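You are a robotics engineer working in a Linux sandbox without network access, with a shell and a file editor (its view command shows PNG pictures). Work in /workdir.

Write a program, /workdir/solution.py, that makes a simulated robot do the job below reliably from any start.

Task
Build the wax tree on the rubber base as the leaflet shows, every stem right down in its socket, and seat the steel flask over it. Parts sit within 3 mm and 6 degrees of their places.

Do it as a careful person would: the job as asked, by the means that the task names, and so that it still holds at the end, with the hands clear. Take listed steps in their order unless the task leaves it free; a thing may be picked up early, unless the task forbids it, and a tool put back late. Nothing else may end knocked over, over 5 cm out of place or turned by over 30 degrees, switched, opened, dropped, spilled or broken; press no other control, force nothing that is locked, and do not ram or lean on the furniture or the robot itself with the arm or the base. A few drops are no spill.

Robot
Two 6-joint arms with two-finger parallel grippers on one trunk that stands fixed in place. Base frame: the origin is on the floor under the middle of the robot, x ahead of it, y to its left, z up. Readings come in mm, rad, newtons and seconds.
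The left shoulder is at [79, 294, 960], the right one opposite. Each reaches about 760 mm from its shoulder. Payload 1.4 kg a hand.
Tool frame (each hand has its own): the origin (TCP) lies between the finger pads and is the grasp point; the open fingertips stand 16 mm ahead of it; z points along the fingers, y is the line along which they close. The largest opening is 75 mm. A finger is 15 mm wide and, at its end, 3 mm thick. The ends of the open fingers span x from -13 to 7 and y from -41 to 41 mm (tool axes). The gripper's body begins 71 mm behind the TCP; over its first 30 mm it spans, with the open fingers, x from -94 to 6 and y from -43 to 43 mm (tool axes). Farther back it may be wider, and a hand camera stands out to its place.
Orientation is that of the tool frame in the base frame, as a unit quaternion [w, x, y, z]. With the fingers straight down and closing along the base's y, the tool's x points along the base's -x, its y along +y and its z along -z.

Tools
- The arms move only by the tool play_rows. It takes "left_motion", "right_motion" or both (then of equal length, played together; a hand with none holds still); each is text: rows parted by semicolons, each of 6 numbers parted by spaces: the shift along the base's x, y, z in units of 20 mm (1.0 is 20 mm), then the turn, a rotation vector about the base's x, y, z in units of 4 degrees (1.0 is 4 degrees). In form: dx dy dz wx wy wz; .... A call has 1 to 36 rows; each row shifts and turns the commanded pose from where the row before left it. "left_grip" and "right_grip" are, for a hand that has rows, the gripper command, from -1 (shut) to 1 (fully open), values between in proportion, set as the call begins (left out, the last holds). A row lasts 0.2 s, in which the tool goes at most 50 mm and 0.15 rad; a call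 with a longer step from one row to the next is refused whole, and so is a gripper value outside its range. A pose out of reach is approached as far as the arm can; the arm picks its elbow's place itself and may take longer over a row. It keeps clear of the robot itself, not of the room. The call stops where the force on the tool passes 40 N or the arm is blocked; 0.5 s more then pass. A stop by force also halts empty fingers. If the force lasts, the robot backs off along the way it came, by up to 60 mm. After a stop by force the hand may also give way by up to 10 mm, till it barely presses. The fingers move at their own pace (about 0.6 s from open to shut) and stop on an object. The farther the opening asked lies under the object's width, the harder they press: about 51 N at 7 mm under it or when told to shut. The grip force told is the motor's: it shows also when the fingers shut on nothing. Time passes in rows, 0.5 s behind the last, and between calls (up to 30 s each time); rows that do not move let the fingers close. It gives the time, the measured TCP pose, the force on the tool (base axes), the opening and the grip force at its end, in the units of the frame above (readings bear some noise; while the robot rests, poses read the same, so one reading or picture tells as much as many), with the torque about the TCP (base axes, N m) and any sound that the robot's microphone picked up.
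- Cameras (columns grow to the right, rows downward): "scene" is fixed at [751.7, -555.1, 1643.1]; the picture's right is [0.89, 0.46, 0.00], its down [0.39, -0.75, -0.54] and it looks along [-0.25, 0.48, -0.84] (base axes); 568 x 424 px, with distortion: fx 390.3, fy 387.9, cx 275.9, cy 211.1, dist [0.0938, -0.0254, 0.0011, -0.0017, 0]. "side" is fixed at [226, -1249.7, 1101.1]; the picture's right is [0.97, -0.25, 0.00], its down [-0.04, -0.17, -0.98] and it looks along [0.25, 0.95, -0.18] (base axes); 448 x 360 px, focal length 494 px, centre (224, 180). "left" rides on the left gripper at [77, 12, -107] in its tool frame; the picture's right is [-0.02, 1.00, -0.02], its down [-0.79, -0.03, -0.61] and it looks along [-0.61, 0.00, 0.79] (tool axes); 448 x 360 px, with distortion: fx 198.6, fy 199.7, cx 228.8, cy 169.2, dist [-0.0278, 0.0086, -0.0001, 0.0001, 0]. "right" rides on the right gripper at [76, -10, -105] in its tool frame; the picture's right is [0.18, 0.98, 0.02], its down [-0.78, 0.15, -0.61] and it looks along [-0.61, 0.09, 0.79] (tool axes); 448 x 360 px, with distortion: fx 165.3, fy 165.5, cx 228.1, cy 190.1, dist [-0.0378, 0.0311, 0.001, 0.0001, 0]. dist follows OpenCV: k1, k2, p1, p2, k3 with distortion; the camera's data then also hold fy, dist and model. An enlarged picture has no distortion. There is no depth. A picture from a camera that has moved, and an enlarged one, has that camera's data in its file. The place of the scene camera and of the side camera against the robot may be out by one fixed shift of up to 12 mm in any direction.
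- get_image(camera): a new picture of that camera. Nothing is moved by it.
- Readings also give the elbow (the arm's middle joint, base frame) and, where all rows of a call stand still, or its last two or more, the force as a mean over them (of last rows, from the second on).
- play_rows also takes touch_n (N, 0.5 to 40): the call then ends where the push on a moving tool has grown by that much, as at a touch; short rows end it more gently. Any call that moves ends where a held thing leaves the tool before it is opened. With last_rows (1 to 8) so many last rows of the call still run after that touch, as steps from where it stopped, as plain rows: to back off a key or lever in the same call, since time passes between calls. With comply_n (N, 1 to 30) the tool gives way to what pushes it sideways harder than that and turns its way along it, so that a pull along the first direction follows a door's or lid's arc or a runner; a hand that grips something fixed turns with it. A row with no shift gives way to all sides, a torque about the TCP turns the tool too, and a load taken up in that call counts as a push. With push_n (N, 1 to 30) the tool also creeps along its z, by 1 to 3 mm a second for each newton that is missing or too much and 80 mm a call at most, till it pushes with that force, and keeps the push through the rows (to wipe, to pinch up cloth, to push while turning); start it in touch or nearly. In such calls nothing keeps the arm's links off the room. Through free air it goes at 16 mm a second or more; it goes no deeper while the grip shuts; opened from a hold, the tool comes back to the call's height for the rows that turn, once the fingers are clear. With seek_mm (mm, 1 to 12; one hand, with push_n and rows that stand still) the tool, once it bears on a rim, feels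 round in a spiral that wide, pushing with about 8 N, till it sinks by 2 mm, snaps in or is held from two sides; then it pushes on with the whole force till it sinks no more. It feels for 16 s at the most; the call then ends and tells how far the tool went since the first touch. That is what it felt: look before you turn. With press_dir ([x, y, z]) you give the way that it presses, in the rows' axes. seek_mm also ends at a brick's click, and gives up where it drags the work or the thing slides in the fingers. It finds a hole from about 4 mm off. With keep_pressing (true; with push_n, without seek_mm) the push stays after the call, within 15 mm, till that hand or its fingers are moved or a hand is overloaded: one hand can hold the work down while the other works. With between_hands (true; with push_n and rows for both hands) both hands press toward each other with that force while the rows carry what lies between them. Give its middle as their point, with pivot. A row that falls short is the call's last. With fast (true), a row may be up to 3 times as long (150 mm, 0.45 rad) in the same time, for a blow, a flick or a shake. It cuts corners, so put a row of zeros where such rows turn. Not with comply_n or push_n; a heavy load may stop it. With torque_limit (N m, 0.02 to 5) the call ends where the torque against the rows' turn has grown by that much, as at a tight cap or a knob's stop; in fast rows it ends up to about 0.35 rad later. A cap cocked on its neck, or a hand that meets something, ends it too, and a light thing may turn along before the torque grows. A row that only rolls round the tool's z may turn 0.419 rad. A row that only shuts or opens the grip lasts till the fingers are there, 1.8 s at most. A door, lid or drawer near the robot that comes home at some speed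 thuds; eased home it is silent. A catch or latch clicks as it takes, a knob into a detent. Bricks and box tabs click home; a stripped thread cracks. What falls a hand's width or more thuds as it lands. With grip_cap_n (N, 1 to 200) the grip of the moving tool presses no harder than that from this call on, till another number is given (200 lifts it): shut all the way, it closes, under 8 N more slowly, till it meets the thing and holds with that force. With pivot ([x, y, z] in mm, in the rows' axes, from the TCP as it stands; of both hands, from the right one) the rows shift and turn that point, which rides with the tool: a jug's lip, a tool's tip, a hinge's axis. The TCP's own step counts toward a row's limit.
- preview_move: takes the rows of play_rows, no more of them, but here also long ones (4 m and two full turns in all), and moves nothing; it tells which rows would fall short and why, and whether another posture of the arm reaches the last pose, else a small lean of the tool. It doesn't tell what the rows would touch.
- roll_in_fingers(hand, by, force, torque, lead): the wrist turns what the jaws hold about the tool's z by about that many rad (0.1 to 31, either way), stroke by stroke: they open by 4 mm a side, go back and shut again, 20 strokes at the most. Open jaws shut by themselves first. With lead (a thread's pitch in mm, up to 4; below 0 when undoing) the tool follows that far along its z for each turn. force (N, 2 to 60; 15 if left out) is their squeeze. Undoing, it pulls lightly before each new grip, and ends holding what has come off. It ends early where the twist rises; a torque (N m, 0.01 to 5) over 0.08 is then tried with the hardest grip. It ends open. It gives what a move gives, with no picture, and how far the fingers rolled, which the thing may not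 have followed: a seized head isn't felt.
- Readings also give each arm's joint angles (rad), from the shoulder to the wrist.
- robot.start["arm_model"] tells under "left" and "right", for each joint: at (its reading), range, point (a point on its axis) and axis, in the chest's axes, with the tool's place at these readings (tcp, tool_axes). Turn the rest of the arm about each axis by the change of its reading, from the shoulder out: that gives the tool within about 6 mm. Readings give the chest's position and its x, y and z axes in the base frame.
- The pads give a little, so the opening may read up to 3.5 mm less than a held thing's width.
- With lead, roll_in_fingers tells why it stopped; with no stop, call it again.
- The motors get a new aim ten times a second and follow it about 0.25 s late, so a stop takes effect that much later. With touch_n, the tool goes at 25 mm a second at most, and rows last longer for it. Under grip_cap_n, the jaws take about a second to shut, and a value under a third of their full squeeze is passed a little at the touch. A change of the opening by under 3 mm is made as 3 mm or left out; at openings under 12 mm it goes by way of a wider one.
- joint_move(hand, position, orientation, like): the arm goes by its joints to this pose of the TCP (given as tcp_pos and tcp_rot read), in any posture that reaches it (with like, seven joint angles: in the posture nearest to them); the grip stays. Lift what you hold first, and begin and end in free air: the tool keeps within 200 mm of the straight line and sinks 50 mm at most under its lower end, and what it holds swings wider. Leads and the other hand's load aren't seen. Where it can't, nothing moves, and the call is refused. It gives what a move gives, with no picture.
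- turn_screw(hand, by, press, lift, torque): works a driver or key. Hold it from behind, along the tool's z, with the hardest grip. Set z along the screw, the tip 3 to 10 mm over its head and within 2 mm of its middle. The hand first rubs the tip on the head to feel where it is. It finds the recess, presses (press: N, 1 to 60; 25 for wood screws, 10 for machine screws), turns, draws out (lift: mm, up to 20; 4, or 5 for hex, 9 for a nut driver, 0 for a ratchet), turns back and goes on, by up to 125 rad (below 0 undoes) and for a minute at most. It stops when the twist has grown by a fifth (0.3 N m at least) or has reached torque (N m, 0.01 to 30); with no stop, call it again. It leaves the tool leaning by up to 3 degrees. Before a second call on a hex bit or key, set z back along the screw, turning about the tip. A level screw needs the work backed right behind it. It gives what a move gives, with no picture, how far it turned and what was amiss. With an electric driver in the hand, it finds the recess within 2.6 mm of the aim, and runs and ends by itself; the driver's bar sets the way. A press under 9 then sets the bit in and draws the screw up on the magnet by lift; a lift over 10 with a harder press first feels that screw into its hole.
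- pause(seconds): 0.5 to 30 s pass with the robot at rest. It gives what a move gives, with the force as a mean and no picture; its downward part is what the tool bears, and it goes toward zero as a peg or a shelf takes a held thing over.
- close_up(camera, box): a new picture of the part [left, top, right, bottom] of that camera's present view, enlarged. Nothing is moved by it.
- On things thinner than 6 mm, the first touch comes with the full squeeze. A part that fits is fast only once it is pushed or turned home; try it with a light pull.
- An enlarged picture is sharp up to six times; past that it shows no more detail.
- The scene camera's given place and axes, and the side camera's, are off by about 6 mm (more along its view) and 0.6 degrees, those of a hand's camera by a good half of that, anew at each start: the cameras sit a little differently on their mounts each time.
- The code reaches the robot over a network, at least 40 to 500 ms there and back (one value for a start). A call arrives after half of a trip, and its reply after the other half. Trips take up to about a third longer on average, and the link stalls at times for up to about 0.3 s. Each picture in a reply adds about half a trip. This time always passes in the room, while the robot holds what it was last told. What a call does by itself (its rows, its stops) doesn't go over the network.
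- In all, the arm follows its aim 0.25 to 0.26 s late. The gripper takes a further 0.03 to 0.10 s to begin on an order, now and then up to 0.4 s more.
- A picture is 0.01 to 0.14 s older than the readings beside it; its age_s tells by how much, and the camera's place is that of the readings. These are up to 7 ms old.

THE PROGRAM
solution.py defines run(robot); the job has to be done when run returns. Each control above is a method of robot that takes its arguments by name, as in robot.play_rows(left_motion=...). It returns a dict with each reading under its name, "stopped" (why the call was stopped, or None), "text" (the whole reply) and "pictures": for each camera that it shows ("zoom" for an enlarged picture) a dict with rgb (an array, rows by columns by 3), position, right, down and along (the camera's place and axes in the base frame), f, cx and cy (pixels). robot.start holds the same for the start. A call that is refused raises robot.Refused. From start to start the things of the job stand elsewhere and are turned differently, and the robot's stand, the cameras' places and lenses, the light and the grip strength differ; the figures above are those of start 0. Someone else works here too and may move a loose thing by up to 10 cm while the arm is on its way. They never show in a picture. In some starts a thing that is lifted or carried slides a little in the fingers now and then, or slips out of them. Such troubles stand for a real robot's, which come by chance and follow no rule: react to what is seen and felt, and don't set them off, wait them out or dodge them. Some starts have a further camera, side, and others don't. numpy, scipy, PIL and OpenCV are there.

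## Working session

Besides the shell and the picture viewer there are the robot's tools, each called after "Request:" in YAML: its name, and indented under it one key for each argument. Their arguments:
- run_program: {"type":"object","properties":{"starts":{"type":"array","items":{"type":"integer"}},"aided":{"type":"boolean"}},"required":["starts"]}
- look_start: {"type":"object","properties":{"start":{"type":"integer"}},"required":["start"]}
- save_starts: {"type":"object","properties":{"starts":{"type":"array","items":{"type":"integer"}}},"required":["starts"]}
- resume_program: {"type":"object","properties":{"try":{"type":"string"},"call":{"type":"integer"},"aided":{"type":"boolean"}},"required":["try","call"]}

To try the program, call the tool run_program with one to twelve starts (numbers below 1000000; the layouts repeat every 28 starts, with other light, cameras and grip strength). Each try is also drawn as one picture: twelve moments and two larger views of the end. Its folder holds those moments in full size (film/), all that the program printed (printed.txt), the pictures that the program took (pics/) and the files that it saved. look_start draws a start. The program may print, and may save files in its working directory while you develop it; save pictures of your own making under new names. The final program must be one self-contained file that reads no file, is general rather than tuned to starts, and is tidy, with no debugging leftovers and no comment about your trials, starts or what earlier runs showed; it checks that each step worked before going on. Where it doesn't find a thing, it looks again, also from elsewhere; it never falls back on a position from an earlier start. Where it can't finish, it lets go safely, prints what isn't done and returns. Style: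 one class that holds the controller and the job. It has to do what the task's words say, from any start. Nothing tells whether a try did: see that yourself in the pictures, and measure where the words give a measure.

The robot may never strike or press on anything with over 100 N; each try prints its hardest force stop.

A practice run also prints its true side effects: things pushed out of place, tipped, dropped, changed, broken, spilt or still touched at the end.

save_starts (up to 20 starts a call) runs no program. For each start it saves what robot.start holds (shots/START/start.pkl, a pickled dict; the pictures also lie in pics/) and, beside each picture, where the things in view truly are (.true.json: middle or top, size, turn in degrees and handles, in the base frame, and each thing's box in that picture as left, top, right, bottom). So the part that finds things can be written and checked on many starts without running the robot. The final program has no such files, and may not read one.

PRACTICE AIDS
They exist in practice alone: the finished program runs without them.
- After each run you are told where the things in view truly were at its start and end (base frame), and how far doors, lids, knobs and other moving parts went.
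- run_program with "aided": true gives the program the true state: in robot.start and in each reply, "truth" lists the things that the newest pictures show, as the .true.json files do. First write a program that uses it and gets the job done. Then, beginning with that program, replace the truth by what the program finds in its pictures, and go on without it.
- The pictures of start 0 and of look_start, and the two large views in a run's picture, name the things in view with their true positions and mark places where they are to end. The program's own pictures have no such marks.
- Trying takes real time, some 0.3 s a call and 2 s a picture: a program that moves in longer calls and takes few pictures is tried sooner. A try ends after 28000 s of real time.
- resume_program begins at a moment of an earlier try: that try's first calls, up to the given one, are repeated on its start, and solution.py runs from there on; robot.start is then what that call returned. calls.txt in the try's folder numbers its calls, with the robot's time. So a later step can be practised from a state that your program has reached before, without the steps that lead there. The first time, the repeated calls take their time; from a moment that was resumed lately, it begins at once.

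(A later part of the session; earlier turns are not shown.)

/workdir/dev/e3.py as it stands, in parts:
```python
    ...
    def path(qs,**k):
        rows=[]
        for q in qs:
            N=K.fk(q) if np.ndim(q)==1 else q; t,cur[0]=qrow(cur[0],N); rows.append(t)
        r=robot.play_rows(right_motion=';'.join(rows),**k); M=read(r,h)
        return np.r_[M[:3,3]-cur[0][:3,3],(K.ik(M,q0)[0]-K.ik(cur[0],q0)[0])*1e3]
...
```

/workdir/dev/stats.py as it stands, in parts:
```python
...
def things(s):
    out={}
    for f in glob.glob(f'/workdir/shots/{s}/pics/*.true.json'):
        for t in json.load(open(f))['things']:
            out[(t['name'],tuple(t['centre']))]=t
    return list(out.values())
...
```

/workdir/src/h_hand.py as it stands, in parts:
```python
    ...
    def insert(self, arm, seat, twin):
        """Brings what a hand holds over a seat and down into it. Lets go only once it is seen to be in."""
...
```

```bash
cd /workdir; cat > dev/t1.py <<'E'
import sys,os; sys.path.insert(0,'dev'); from stats import *
S=sorted(map(int,os.listdir('shots')),key=lambda s:(s%28,s)); last=-1
for s in S:
    T=things(s); dd=lambda c:int(min(np.hypot(c[0]-60,c[1]-300),np.hypot(c[0]-60,c[1]+300)))
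    o=[max([dd(t['centre']) for t in T if t['name'].startswith(n)],default=0) for n in['signet','wax sprue hub','square','rubber',('wide','soli')]]
    print(('\n%2d'%(s%28) if s%28!=last else '')+f' | {s}:',*[c+str(x) for c,x in zip('ghsbr',o) if x>640],end=''); last=s%28
E
python3 dev/t1.py
```

```text
 0 | 0: h642 s668 | 28: | 56:
 1 | 1: | 29:
 2 | 2: g657 h659 | 30: g657 h659 | 58: g657 h659
 3 | 3: | 31: g688 s653
 4 | 4: | 32: g646 | 123456: | 900008:
 5 | 5: h675 s674 | 33: h675 s674
 6 | 6: | 34: | 700006:
 7 | 7: | 35:
 8 | 8: | 36: | 500004:
 9 | 9: | 37: g663
10 | 10: h686 | 38: h686
11 | 11: | 39:
12 | 12: g756 | 40: | 68: | 96: | 124: | 152: g766 h724 s722
13 | 13: | 41: | 2001:
14 | 14: | 42: | 30002:
15 | 15: | 43:
16 | 16: | 44:
17 | 17: g674 | 45: | 73: g674 | 101:
18 | 18: g680 | 46: g680 | 74: g680 | 102: g680
19 | 19: | 47: g727 s660 | 40003: | 800007:
20 | 20: | 48: | 1000:
21 | 21: | 49: | 600005:
22 | 22: | 50:
23 | 23: | 51:
24 | 24: s699 b701 | 52: | 80: | 108:
25 | 25: h730 s677 | 53: g650 | 81: g650 | 109: g650
26 | 26: | 54:
27 | 27: | 55:
```

```bash
cd /workdir && wc -l src/*.py && cat src/a_geom.py src/b_kinds.py
```

```text
   151 src/a_geom.py
   167 src/b_kinds.py
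   257 src/c_vision.py
   266 src/d_arm.py
   152 src/e_belief.py
   262 src/f_look.py
   143 src/g_move.py
   243 src/h_hand.py
   131 src/i_plan.py
   188 src/j_job.py
  1960 total
import contextlib
import functools
import itertools
import types

import cv2
import numpy as np
from scipy.linalg import block_diag
from scipy.optimize import linear_sum_assignment
from scipy.spatial import ConvexHull, KDTree
from scipy.spatial.transform import Rotation

DEG = np.pi / 180
X, Y, Z = np.eye(3)
Record = type("Record", (types.SimpleNamespace,), {"__eq__": object.__eq__, "__hash__": object.__hash__})


# ---------------------------------------------------------------- rigid motions

def unit(v):
    return v / np.maximum(np.linalg.norm(v, axis=-1, keepdims=True), 1e-12)


def skew(v):
    return np.array([[0, -v[2], v[1]], [v[2], 0, -v[0]], [-v[1], v[0], 0]])


def pose(R=np.eye(3), p=(0, 0, 0)):
    T = np.eye(4)
    T[:3, :3], T[:3, 3] = R, p
    return T


def shift(p):
    return pose(p=p)


def turn(w):
    """The pose that turns by a rotation vector."""
    return pose(cv2.Rodrigues(np.array(w, float))[0])


def rotvec(T):
    return Rotation.from_matrix(T[..., :3, :3]).as_rotvec()


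def inverse(T):
    return np.linalg.inv(T)


def apply(T, points):
    """Points moved by one pose, or by each of several poses."""
    return np.asarray(points) @ np.swapaxes(T[..., :3, :3], -1, -2) + (T[:3, 3] if T.ndim == 2 else T[:, None, :3, 3])


def nudge(T, twist):
    """T moved by a small shift and turn that are given in its own axes."""
    return T @ shift(twist[:3]) @ turn(twist[3:])


def difference(A, B):
    """The nudge that takes A to B."""
    T = inverse(A) @ B
    return np.r_[T[:3, 3], rotvec(T)]


def adjoint(T):
    R = T[:3, :3]
    return np.block([[R, skew(T[:3, 3]) @ R], [np.zeros((3, 3)), R]])


def between(A, B, share):
    """The pose that lies this share of the straight way from A to B."""
    R = turn(share * rotvec(B @ inverse(A)))[:3, :3] @ A[:3, :3]
    return pose(R, A[:3, 3] + share * (B[:3, 3] - A[:3, 3]))


def gap(A, B):
    """Distance (mm) and angle (rad) between two poses."""
    return np.linalg.norm(A[:3, 3] - B[:3, 3]), np.linalg.norm(rotvec(A @ inverse(B)))


def spread(mm, degrees, T=np.eye(4)):
    """Covariance of a pose T from its standard deviations along and about the axes that T is given in."""
    root = np.kron(np.eye(2), T[:3, :3].T) * np.r_[np.ones(3) * mm, np.ones(3) * degrees * DEG]
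    return root @ root.T


# ---------------------------------------------------------------- shapes

def loft(loops, hollow=False):
    """Closed surface through loops of points: capped, or joined end to end if hollow."""
    loops = np.asarray(loops, float)
    k, n = loops.shape[:2]
    faces = []
    for a, i in itertools.product(range(k if hollow else k - 1), range(n)):
        b, j = (a + 1) % k, (i + 1) % n
        faces += [(a * n + i, a * n + j, b * n + j), (a * n + i, b * n + j, b * n + i)]
    if not hollow:
        last = (k - 1) * n
        for i in range(1, n - 1):
            faces += [(0, i + 1, i), (last, last + i, last + i + 1)]
    points, faces = loops.reshape(-1, 3), np.array(faces)
    return points, faces if np.linalg.det(points[faces]).sum() > 0 else faces[:, ::-1]


def lathe(profile, sides, T=np.eye(4), hollow=False, oval=1.0):
    """A (radius, height) profile turned about z. With 4 sides the radius is half a square's width."""
    angle = (np.arange(sides) + 0.5) * 2 * np.pi / sides
    circle = np.c_[np.cos(angle), oval * np.sin(angle), 0 * angle] / np.cos(np.pi / sides) ** (1 if sides == 4 else 0.5)
    return loft([apply(T, r * circle + z * Z) for r, z in profile], hollow)


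def cuboid(low, high):
    corners = [(low[0], low[1]), (high[0], low[1]), (high[0], high[1]), (low[0], high[1])]
    return loft([[(x, y, z) for x, y in corners] for z in (low[2], high[2])])


def mesh(*solids):
    """Joins solids and lists each edge with its two faces."""
    starts = np.cumsum([0] + [len(points) for points, _ in solids])
    points = np.vstack([points for points, _ in solids])
    faces = np.vstack([faces + start for (_, faces), start in zip(solids, starts)])
    corners = points[faces]
    normals = unit(np.cross(corners[:, 1] - corners[:, 0], corners[:, 2] - corners[:, 0]))
    owner = {(f[i], f[(i + 1) % 3]): k for k, f in enumerate(faces.tolist()) for i in range(3)}
    edges = np.array([(a, b, k, owner[b, a]) for (a, b), k in owner.items() if a < b])
    bend = np.sum(normals[edges[:, 2]] * normals[edges[:, 3]], axis=1)
    edges, bend = edges[bend < 0.99999], bend[bend < 0.99999]
    middle = (points.min(0) + points.max(0)) / 2
    return Record(points=points, faces=faces, normals=normals, edges=edges, sharp=bend < np.cos(38 * DEG),
                  middle=middle, radius=np.linalg.norm(points - middle, axis=1).max())


@functools.lru_cache
def studs(shape, spacing):
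    """Points spread evenly over a shape's surface."""
    points = [shape.points]
    for corners in shape.points[shape.faces]:
        n = int(np.ptp(corners, axis=0).max() / spacing * 1.5) + 1
        points.append(np.array([(i, j, n - i - j) for i in range(n + 1) for j in range(n + 1 - i)]) @ corners / n)
    points = np.vstack(points)
    points = points[np.argsort(-np.linalg.norm(points - shape.middle, axis=1))]
    tree, keep = KDTree(points), np.ones(len(points), bool)
    for i, point in enumerate(points):
        if keep[i]:
            keep[tree.query_ball_point(point, 0.8 * spacing)] = False
            keep[i] = True
    return points[keep]


# ---------------------------------------------------------------- the parts (mm)

SOCKETS = [turn(k * 90 * DEG * Z) @ shift([15.11, 0, 13.64]) @ turn(35 * DEG * Y) for k in range(4)]
SOCKET_DEPTH = 7.5
HUB_HEIGHT = 34.0
BASE_HEIGHT = 22.0
SPRUE_LENGTH = 121.0
SPRUE_DEPTH = 16.0
RACK_HEIGHT = 17.0
DISH_HEIGHT = 6.2
FINGER = np.array([(-71, -94, 26), (-66, -94.7, 26), (-52, -58.3, 25.5), (-25, -34.8, 13.7), (-10.2, -22.7, 7.7),
                   (14, -4.5, 3.2), (16, -2, 2.7)])  # at each z: the least x and the thickness


def pinches(places, width, spots, cost=0.0, rough=False, opening=19.0, press=0.0):
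    """Grips that close along the y of each place, coming from all round it with the fingers wider by opening.

    spots lists where on the pads (x, z) the place may lie, and at what cost. A rough grip
    is good for fetching a thing but not for fitting it; it is aimed lower by press, to touch the bench.
    """
    return [Record(T=place @ turn(angle * DEG * Y) @ shift([-x, 0, -z]), width=width, opening=opening, cost=cost + extra, rough=rough, press=press)
            for place in places for angle in range(0, 360, 10) for x, z, extra in spots]


def wall_pinches(radius, height, width, spot, angles):
    return pinches([turn(a * DEG * Z) @ shift([0, radius, height]) @ turn(flip * Z) for a in angles for flip in (0, np.pi)], width, [spot])


def rest(T=np.eye(4), holder=0.0, wobble=0.3, rise=0.3):
    """A way to lie on the bench, or to stand in a holder of some height, give or take some degrees and mm."""
    return Record(T=T, holder=holder, wobble=wobble, doubt=spread((15, 15, rise), (wobble, wobble, 12), T))


def falls(shape, twins):
    """The ways in which a part may come to lie when it is dropped, on the bench or on something low."""
    corners, downs = shape.points[shape.faces], []
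    points = shape.points - np.average(corners.sum(1) / 4, axis=0, weights=np.linalg.det(corners))
    for down in sorted(ConvexHull(points).equations[:, :3], key=lambda down: (points @ down).max()):
        tipped = unit(down + 0.35 * unit(np.cross(down, shape.normals[::3] + 0.01)))
        if (points @ tipped.T).max(0).min() > (points @ down).max() - 0.02 and all((twins[:, :3, :3] @ other @ down).max() < 0.95 for other in downs):
            downs.append(down)
            yield rest(pose(Rotation.align_vectors([-Z], [down])[0].as_matrix(), (7 + (shape.points @ down).max()) * Z), wobble=8, rise=8)


def define(name, colour, solids, grips, rests, spacing, folds, squeeze, catch, length=0.0, play=None):
    """A kind of part, with the ways to grip it and the ways in which it may lie on the bench.

    folds is its symmetry about z and squeeze the grip (N) that suits it. Its tip lies by length under
    its origin, and finds its way into a seat from as far off as catch. There it can still move by play.
    """
    shape, twins = mesh(*solids), np.array([turn(2 * np.pi * k / folds * Z) for k in range(folds)])
    kind = Record(name=name, colour=colour, shape=shape, studs=studs(shape, spacing), twins=twins, rests=rests, falls=list(falls(shape, twins)),
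                  squeeze=squeeze, catch=catch, play=play, tip=-length * Z, stem=6.5 - length if length else -np.inf,
                  grips=Record(**{key: np.array([vars(grip)[key] for grip in grips]) for key in vars(grips[0])}))
    for way in kind.rests + kind.falls:
        way.yaws = np.arange(0, 360 / (folds if abs(way.T[2, 2]) > 0.95 else 1), 15) * DEG
        hidden = np.array([-np.inf, -np.inf, way.holder - way.T[2, 3] if way.holder else -np.inf])
        way.seen = Record(colour=colour, stem=kind.stem, shape=mesh(*[(np.maximum(points, hidden + 0.01 * points * Z), faces) for points, faces in solids]))
    return kind


def on_pad(points):
    """How far inside the edge of the pads some points of the tool's frame lie."""
    x, _, z = np.transpose(points)
    return np.min([7 - x, 0.8 * (x - np.interp(z, *FINGER.T[:2])), 16 - z, z + 10], axis=0)


def define_ring(name, colour, radius, width, rounding, head=(), head_width=0.0):
    """A ring pattern: its middle is the origin, its stem points down z, and y goes through its hole."""
    length = radius + 13
    corners = [(radius - rounding, 1), (8.65 + rounding, 1), (8.65 + rounding, -1), (radius - rounding, -1)]
    profile = [(r + rounding * np.cos(angle), side * (width / 2 - rounding) + rounding * np.sin(angle))
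               for k, (r, side) in enumerate(corners) for angle in (k + np.arange(4) / 3) * 90 * DEG]
    solids = [lathe(profile, 32, turn(90 * DEG * X), hollow=True), *head,
              lathe([(1.17, -length), (1.47, 0.3 - length), (1.47, 1 - radius)], 12)]
    grips = pinches([pose()], width, [(5, 14, 0), (10, 11, 0.2), (2.5, 13, 0.1), (0, 15, 0.3), (4, 18, 0.8), (-4, 18, 1.2), (3, 21, 1.8)])
    if head:  # a head that is caught by the pads' edge is shot out like a pip
        depths = [on_pad(apply(inverse(grip.T), head[0][0])) for grip in grips]
        grips = ([grip for grip, depth in zip(grips, depths) if depth.max() < -2]
                 + [Record(**vars(grip) | {"width": head_width}) for grip, depth in zip(grips, depths) if depth.mean() > 3.3])
    grips += pinches([turn(angle * DEG * Y) @ shift((radius - 2.2) * X) @ turn(side * 90 * DEG * Z) for angle in range(-30, 46, 15) for side in (1, -1)],
                     radius - 7, [(-1, 14, 0.3), (2, 13.8, 0), (5, 14.5, 0.3), (7.8, 13.6, 2)], rough=True, opening=10.5)
    grips += pinches([shift((4.5 - length) * Z) @ turn(angle * DEG * Y) @ turn(90 * DEG * Z) for angle in (-12, 0, 12)],
                     3, [(-1, 14.5, 0), (2.5, 14.5, 0), (6, 14.8, 0)], rough=True, opening=12, press=1.5)
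    lean = max(head_width - width, 0) / 4 / radius
    rests = [rest(shift((width / 2 + radius * lean) * Z) @ turn((90 * DEG - lean) * X), wobble=1.5),
             rest(shift((length + 7) * Z), RACK_HEIGHT, 2, 1.5)]
    if head:
        rests.append(rest(shift(head[-1][0][:, 2].max() * Z) @ turn(np.pi * X)))
    return define(name, colour, solids, grips, rests, spacing=3, folds=2, squeeze=20, catch=1.0, length=length)


SIGNET = define_ring("signet ring", "green", 11.45, 6.1, 0.9, head_width=10.8, head=[
    lathe([(6.45, 10.27), (6.95, 10.77), (6.95, 12.95), (6.45, 13.45)], 20, oval=0.777)])
BAND = define_ring("wide band", "blue", 10.93, 7.9, 0.7)
SOLITAIRE = define_ring("solitaire", "purple", 10.35, 3.95, 0.6, head_width=6.7, head=[
    lathe([(2.95, 10.3), (3.35, 10.7), (3.35, 11.9)], 12),
    *[lathe([(0.65, 11.4), (0.65, 14.6)], 6, turn(k * 60 * DEG * Z) @ shift(2.6 * X)) for k in range(6)]])
HUB = define("hub", "red",
             [lathe([(8.05, 0), (8.05, HUB_HEIGHT), (6.0, HUB_HEIGHT), (5.15, 33.15), (5.15, 0)], 4, hollow=True),
              *[lathe([(3.57, -11), (3.57, 0), (2.45, 0), (1.6, -0.85), (1.6, -8)], 16, T) for T in SOCKETS]],
             pinches([shift(28 * Z)], 16.1, [(1, 9, 0), (1, 14, 1.5)])
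             + pinches([shift(30 * Z) @ turn(a * DEG * Z) @ turn(4 * DEG * Y) for a in range(15, 90, 15)], 22, [(2, 14, 0)], 3, rough=True), [rest()],
             spacing=3.5, folds=4, squeeze=8, catch=1.3, play=spread(0.15, (0.5, 0.5, 1.5)))
SPRUE = define("sprue", "red", [lathe([(4.15, 0), (4.95, 0.8), (4.95, SPRUE_LENGTH - 1.45), (3.5, SPRUE_LENGTH)], 4)],
               [grip for z, cost in ((70, 0), (90, 0.3), (110, 0.8))
                for grip in pinches([shift(z * Z)], 9.9, [(-2, 3, 0), (1, 12, 1.5)], cost)],
               [rest(shift(4.95 * Z) @ turn(90 * DEG * X) @ shift(-60 * Z)), rest(shift(8 * Z), 28, 1, 1.5)],
               spacing=5, folds=4, squeeze=20, catch=0.9, play=spread((0.2, 0.2, 0.4), 1.2))
BASE = define("base", "black",
              [lathe([(56, 0.8), (56, 20), (53, 20), (50.5, 17.3), (50.5, DISH_HEIGHT), (22, DISH_HEIGHT), (13, BASE_HEIGHT)], 64),
               lathe([(5.05, BASE_HEIGHT - 1), (5.05, BASE_HEIGHT + 0.02)], 4)],
              wall_pinches(53.2, 16.5, 5.5, (1, 9, 0), range(0, 90, 15)), [rest()],
              spacing=7, folds=4, squeeze=200, catch=5)
FLASK = define("flask", "steel", [lathe([(50, 0), (50, 150), (48, 150), (48, 0)], 64, hollow=True)],
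               wall_pinches(49, 140, 2, (-1, 5, 0), [0]), [rest()],
               spacing=10, folds=24, squeeze=200, catch=2)
TIERS = (SIGNET, BAND, SOLITAIRE)
PARTS = (BASE, FLASK, SPRUE) + 3 * (HUB,) + 4 * TIERS


def make_seat(kind, parent, T, depth, clear=0.0):
    """A part's place on another. It goes in by depth, and is clear of the tree when lifted by clear."""
    return Record(kind=kind, parent=parent, T=T, depth=depth, clear=max(clear, depth))


@functools.cache
def sprue_seat(base):
    return make_seat(SPRUE, base, shift((BASE_HEIGHT - SPRUE_DEPTH) * Z), SPRUE_DEPTH)


@functools.cache
def hub_seat(sprue, tier):
    height = SPRUE_DEPTH + tier * HUB_HEIGHT
    return make_seat(HUB, sprue, shift(height * Z), SPRUE_LENGTH - height)


@functools.cache
def ring_seats(hub, kind):
    return [make_seat(kind, hub, T @ shift(-kind.tip - SOCKET_DEPTH * Z), SOCKET_DEPTH) for T in SOCKETS]


@functools.cache
def flask_seat(base):
    return make_seat(FLASK, base, shift(DISH_HEIGHT * Z), 14, 132)


def cheapest_grip(kind, costs):
    """The best grip in a table of costs by twin and grip."""
    twin, k = np.unravel_index(costs.argmin(), costs.shape)
    return Record(**{key: column[k] for key, column in vars(kind.grips).items()} | {"T": kind.twins[twin] @ kind.grips.T[k]})


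@functools.lru_cache
def fingers(width, margin=0):
    """The two fingers at an opening, in the tool's frame, with a margin round the pads."""
    hollows = (4.8, 4.8, 2.5, 1.3, 0, 0, 0)
    return mesh(*[loft([[(x, side * (width / 2 + y), z) for x, y in ((7 + margin, inner), (7 + margin, outer), (least, outer), (least, inner))]
                        for (z, least, outer), inner in zip(FINGER + margin * np.array([1, -0.7, 0.3]), hollows)]) for side in (1, -1)])


@functools.lru_cache
def holder(height):
    """The wood round a part that stands in a holder."""
    return mesh(cuboid((-21, -21, 0), (21, 21, height)))
```

```bash
cd /workdir && cat src/c_vision.py
```

```text
# ---------------------------------------------------------------- finding a shape's pose in a picture

GLARE = 0.25  # pixels by which a bright background eats into an outline


def lens_of(picture):
    return Record(f=picture["f"], centre=np.array([picture["cx"], picture["cy"]]) - 0.5,
                  size=np.array(picture["rgb"].shape[1::-1]))


def view_of(picture, camera, scale=1):
    view = lens_of(picture)
    view.f, view.centre, view.size = scale * view.f, scale * (view.centre + 0.5) - 0.5, scale * view.size
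    view.image = cv2.GaussianBlur(cv2.resize(picture["rgb"], tuple(view.size)).astype(np.float32), (0, 0), 0.7)
    view.camera, view.tints, view.fields = camera, {}, {}
    view.rgb = cv2.resize(picture["rgb"], tuple(view.size))  # DEV
    return view


def tint(view, colour):
    """How much each pixel looks like a wax colour: above 0 where it does."""
    if colour not in view.tints:
        r, g, b = np.moveaxis(np.log(view.image + 12), 2, 0)
        view.tints[colour] = {"red": lambda: np.minimum(r - g - 0.3, r - g - 0.8 * np.abs(g - b - 0.03) - 0.24),
                              "green": lambda: np.minimum(g - r - 0.3, 2 * (g - b)),
                              "blue": lambda: np.minimum(np.minimum(b - g - 0.12, b - r - 0.35), 2 * (g - r)),
                              "purple": lambda: np.minimum(b - g - 0.15, 2 * (r - g))}[colour]()
    return view.tints[colour]


def pixels(view, points):
    """Where points, given in the camera's frame, show in the picture."""
    return view.f * points[..., :2] / np.maximum(points[..., 2:], 1.0) + view.centre


def in_view(view, points, border=0.0):
    uv = pixels(view, points) / view.size
    return (points[..., 2] > 30) & ((uv > border) & (uv < 1 - border)).all(-1)


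def shows_colour(view, colour, points):
    column, row = np.clip(np.rint(pixels(view, points)), 0, view.size - 1).astype(int).T
    return tint(view, colour)[row, column] > -0.05


def rays(view, uv):
    xy = (np.atleast_2d(uv) - view.centre) / view.f
    return np.c_[xy, np.ones(len(xy))]


def first_hits(triangles, directions):
    """For each ray from the origin, one over how far along it the first triangle is met; 0 for none."""
    planes = np.cross(np.roll(triangles, -1, 1), np.roll(triangles, -2, 1))
    volume = np.sum(planes[:, 0] * triangles[:, 0], axis=1)
    facing = volume < -1e-6
    a, b, c = np.moveaxis(planes[facing] / volume[facing, None, None], 1, 0).astype(np.float32) @ directions.T.astype(np.float32)
    return np.where((a >= 0) & (b >= 0) & (c >= 0), a + b + c, 0).max(0, initial=0)


def nearness(triangles, directions):
    """For each ray of a camera the inverse depth of the first triangle that it meets, 0 for none."""
    ahead = triangles[..., 2].min(1) > 1
    flat = triangles[..., :2] / np.maximum(triangles[..., 2:], 1)
    beside = ((flat.min(1) > directions[:, :2].max(0)) | (flat.max(1) < directions[:, :2].min(0))).any(1)
    return first_hits(triangles[~(ahead & beside)], directions)


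def visible_share(points, eyes, scenery):
    """For each of many eyes, the share of some points that the scenery does not hide."""
    triangles = np.vstack([apply(item.T, item.shape.points)[item.shape.faces] for item in scenery])
    return np.mean([first_hits(triangles - point, eyes - point) < 1 for point in points], axis=0)


def nearest_few(points, focus):
    return points[np.argsort(np.linalg.norm(points - focus, axis=1))[np.arange(9) ** 2]]


def occluders(scenery, eye, middle, radius, colour=None):
    """Triangles, in the frame of a camera at eye, of what shows near a ball; and whether they have this colour."""
    back = inverse(eye)
    centres = apply(back, [middle] + [item.middle for item in scenery])
    cones = np.arcsin(np.minimum(np.array([radius] + [item.radius for item in scenery]) / np.linalg.norm(centres, axis=1), 1))
    near = np.arccos(np.clip(unit(centres) @ unit(centres[0]), -1, 1)) < cones + cones[0]
    return [(apply(back @ item.T, item.shape.points)[item.shape.faces], item.colour == colour)
            for item in itertools.compress(scenery, near[1:])]


def prop(shape, T, colour="", owner=None):
    """An item of scenery: something that may hide a thing."""
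    return Record(shape=shape, T=T, colour=colour, owner=owner, middle=apply(T, shape.middle),
                  radius=shape.radius * np.linalg.norm(T[:3, 0]))


def contour(view, shape, T, others=(), creases=True, step=3.0):
    """Points along the visible edges of a shape at pose T in the camera's frame.

    others lists (triangles, has the same colour) of what else is in view. Points of the outline,
    where the colour ends, are told from those on inner edges; their normals point outwards.
    A face that is seen at a glancing angle mirrors the room, so its colour can't be counted on.
    """
    points = apply(T, shape.points)
    facing = -np.sum((shape.normals @ T[:3, :3].T) * unit(points[shape.faces[:, 0]]), axis=1)
    left, right = facing[shape.edges[:, 2:]].T > 0
    mirrors = (facing > 0) & (facing < 0.4)
    glancing = mirrors[shape.edges[:, 2:]].any(1) & shape.sharp
    chosen = ((left != right) | (left & shape.sharp & (creases | glancing))) & (points[shape.edges[:, :2], 2].min(1) > 20)
    ends = np.where(left[chosen, None], shape.edges[chosen, :2], shape.edges[chosen, 1::-1])
    along = np.diff(pixels(view, points[ends]), axis=1)[:, 0]
    length = np.linalg.norm(along, axis=1)
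    total = np.cumsum(length)
    marks = np.arange(step / 2, length.sum() - 1e-6, max(min(step, length.sum() / 120), 1.2, length.sum() / 900))
    index = np.searchsorted(total, marks)
    share = ((total[index] - marks) / length[index])[:, None]
    ends, glancing = ends[index], glancing[chosen][index]
    local = share * shape.points[ends[:, 0]] + (1 - share) * shape.points[ends[:, 1]]
    normal = unit(along[index][:, ::-1] * [-1, 1])
    seen = apply(T, local)
    uv = pixels(view, seen)
    keep = ((uv > 3) & (uv < view.size - 4)).all(1)
    outline = np.zeros(len(uv), bool)
    if keep.any():
        probes = rays(view, np.vstack([uv[keep] + k * normal[keep] for k in (0.3, 2.5, -2.5)]))
        limit = 1 / (seen[keep, 2] - 0.6)
        own = nearness(points[shape.faces], probes[:2 * keep.sum()]).reshape(2, -1)
        visible, free = own[0] < limit, own[1] == 0
        for triangles, alike in others:
            near = nearness(triangles, probes).reshape(3, -1)
            visible &= near.max(0) < limit
            free &= (near[1] == 0) | (not alike)
        outline[keep] = free
        glancing[keep] |= free & (nearness(points[shape.faces[mirrors & (facing < 0.3)]], probes[2 * keep.sum():]) > 0)
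        keep[keep] = visible & (free | creases | glancing[keep])
    return Record(local=local[keep], uv=uv[keep], normal=normal[keep], outline=outline[keep], glancing=glancing[keep],
                  ends=ends[keep], share=share[keep],  # DEV
                  )


def image_motion(view, T, local):
    """How the pixels of a shape's points move with a nudge of its pose: (points, 2, 6)."""
    seen = apply(T, local)
    lens = np.zeros((len(seen), 2, 3))
    lens[:, 0, 0] = lens[:, 1, 1] = 1
    lens[:, :, 2] = -seen[:, :2] / seen[:, 2:]
    sliding = (lens * (view.f / seen[:, 2, None, None])) @ T[:3, :3]
    return np.concatenate([sliding, np.cross(local[:, None], sliding)], axis=2)


def find_edges(view, colour, edge, reach):
    """For each contour point: how far along its normal the picture has that edge, and whether it has one."""
    steps = np.arange(-reach - 3, reach + 3.1, 0.5)
    grid = (edge.uv[:, None] + steps[:, None] * edge.normal[:, None]).astype(np.float32)

    def sample(image):
        return cv2.remap(image, grid, None, cv2.INTER_CUBIC, borderMode=cv2.BORDER_REPLICATE)

    colours = sample(view.image)
    change = (colours[:, 7:-3] - colours[:, 3:-7]) / (colours[:, 5:-5].mean(2, keepdims=True) + 25)
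    strength = np.linalg.norm(change, axis=2)
    worth = np.minimum(strength / 0.25, 1) * (strength > 0.05)
    if colour == "black":
        worth[edge.outline] *= change[edge.outline].sum(2) > 0.2
    elif colour != "steel":
        wax = sample(tint(view, colour))
        inside, outside = wax[:, :-10], wax[:, 10:]
        ends_here = (inside - outside > 0.06) & (outside < 0.05) & (inside > -0.3)
        may_end = (outside < 0.05) & (np.maximum.accumulate(inside, axis=1) > outside + 0.03)
        worth[edge.outline] *= np.where(edge.glancing[:, None], may_end, ends_here * np.minimum(inside - outside, 0.4))[edge.outline]
    before, here, after = strength[:, :-2], strength[:, 1:-1], strength[:, 2:]
    steps = steps[6:-6]
    worth = worth[:, 1:-1] * ((here >= before) & (here > after)) * np.exp(-0.5 * (steps / reach) ** 2)
    pick = np.arange(len(worth)), worth.argmax(1)
    curve = np.minimum(before[pick] - 2 * here[pick] + after[pick], -1e-6)
    return steps[pick[1]] + np.clip(0.25 * (before[pick] - after[pick]) / curve, -0.3, 0.3), worth[pick] > 0


def fit_pose(view, kind, guess, doubt, others=(), twist=np.zeros(6), reaches=(9, 5, 3, 2, 1.5)):
    """Pulls a shape's edges onto those of the picture, starting from a guess with covariance doubt."""
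    state = np.r_[twist, 0.0]  # the last entry is how much the lens fattens the outline
    prior = np.zeros((7, 7))
    prior[:6, :6], prior[6, 6] = doubt, 0.25 ** 2
    for reach in reaches:
        T = nudge(guess, state[:6])
        edge = contour(view, kind.shape, T, [(triangles * T[2, 3] / guess[2, 3], alike) for triangles, alike in others], reach <= 3 or kind.colour == "steel")
        if len(edge.uv) < 15:
            return None
        offset, found = find_edges(view, kind.colour, edge, reach)
        target = edge.uv + (offset + GLARE * edge.outline)[:, None] * edge.normal
        for width in (1.0, 0.6, 0.35, 0.3):
            T = nudge(guess, state[:6])
            slope = np.c_[np.einsum("ni,nij->nj", edge.normal, image_motion(view, T, edge.local)), edge.outline]
            miss = np.sum((target - pixels(view, apply(T, edge.local))) * edge.normal, 1) - state[6] * edge.outline
            weight = found / (1 + (miss / (width * reach)) ** 2) ** 2 / max(1.0, reach / 3) ** 2
            weight *= np.where(edge.outline, 1.0, 0.5)
            info = slope.T @ (weight[:, None] * slope)
            state = prior @ np.linalg.solve(np.eye(7) + info @ prior, slope.T @ (weight * miss) + info @ state)
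    good = found & (np.abs(miss) < 1.0)
    judged = edge.outline if edge.outline.sum() >= 15 and kind.colour != "steel" else np.ones_like(good)
    tip = judged & (edge.local[:, 2] < kind.stem)  # the stem alone tells how a ring is turned
    stem = found[tip] | shows_colour(view, kind.colour, apply(T, edge.local[tip] * Z)) if tip.any() else found[tip]
    return Record(guess=guess, twist=state[:6], T=nudge(guess, state[:6]), support=good.sum(), share=good.mean(),
                  quality=min(good[judged].mean(), 0.3 + (stem.sum() + 3) / (len(stem) + 3)),
                  stem=stem,  # DEV
                  edge=edge, target=target, good=good, weight=weight, miss=miss, slope=slope, bias=state[6],  # DEV
                  info=info[:6, :6] - np.outer(info[6, :6], info[6, :6]) / (info[6, 6] + 1 / prior[6, 6]))


def plain_area(view, rows, columns):
    """Mask of the area without edges in which most of some pixels lie."""
    shade = np.log(cv2.GaussianBlur(view.image, (0, 0), 2) + 15)
    slope = np.linalg.norm([cv2.Sobel(shade, cv2.CV_32F, *way) / 8 for way in ((1, 0), (0, 1))], axis=(0, 3))
    areas = cv2.connectedComponents(cv2.erode((slope < 0.014).astype(np.uint8), np.ones((7, 7))), connectivity=4)[1]
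    chosen = 1 + np.bincount(areas[rows, columns], minlength=2)[1:].argmax()
    return cv2.dilate((areas == chosen).astype(np.uint8), np.ones((13, 13)))


def edge_field(view, colour):
    """The direction of the picture's outlines at half size; for steel, as the doubled angle."""
    if colour not in view.fields:
        plain = colour in ("black", "steel")
        image = np.log(view.image.mean(2) + 20) * -4 if plain else np.clip(4 * tint(view, colour), -0.6, 0.6)
        image = cv2.GaussianBlur(cv2.resize(image, None, fx=0.5, fy=0.5, interpolation=cv2.INTER_AREA), (0, 0), 0.7)
        field = -(cv2.Sobel(image, cv2.CV_32F, 1, 0) + 1j * cv2.Sobel(image, cv2.CV_32F, 0, 1))
        if colour == "steel":
            field = field ** 2 / (np.abs(field) + 1e-6)
        field /= np.abs(field) + 0.7
        view.fields[colour] = cv2.GaussianBlur(np.dstack([field.real, field.imag]).astype(np.float32), (0, 0), 1.0)
    return view.fields[colour]


def slide_outline(view, kind, guess, doubt, others=()):
    """Slides a shape's outline over the picture; gives the best match and the nudge that explains it."""
    edge = contour(view, kind.shape, guess, others, kind.colour == "steel", step=5.0)
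    if len(edge.uv) < 10:
        return -1.0, np.zeros(6)
    motion = image_motion(view, guess, edge.local).mean(0)
    wander = motion @ doubt @ motion.T + 4 * np.eye(2)
    reach = int(min(2 * np.sqrt(wander.diagonal().max()), 130)) + 1
    direction = edge.normal @ [1, 1j]
    direction = direction ** 2 if kind.colour == "steel" else direction * edge.outline / max(edge.outline.mean(), 0.1)
    cell = (edge.uv / 2).astype(int)
    low, high = cell.min(0), cell.max(0) + 1
    template = np.zeros((*(high - low)[::-1], 2), np.float32)
    np.add.at(template, tuple((cell - low).T[::-1]), np.c_[direction.real, direction.imag] / len(cell))
    field = np.pad(edge_field(view, kind.colour), ((reach, reach + 1), (reach, reach + 1), (0, 0)))
    match = cv2.matchTemplate(field[low[1]:high[1] + 2 * reach, low[0]:high[0] + 2 * reach], template, cv2.TM_CCORR)
    moves = 2.0 * np.dstack(np.meshgrid(*[np.arange(-reach, reach + 1)] * 2)).reshape(-1, 2)
    match = match.ravel() - 0.008 * np.sum(moves @ np.linalg.inv(wander) * moves, axis=1)
    return match.max(), doubt @ motion.T @ np.linalg.solve(wander, moves[match.argmax()])


def search_pose(view, kind, guesses, doubt, others=(), tries=3):
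    """The best fit of a shape among several guesses at its pose, or None."""
    slid = sorted(((*slide_outline(view, kind, T, doubt, others), T) for T in guesses), key=lambda s: -s[0])
    fits = [fit_pose(view, kind, T, doubt, others, twist) for match, twist, T in slid[:tries] if match > 0.05]
    return max(filter(None, fits), key=lambda fit: fit.quality + fit.share, default=None)
```

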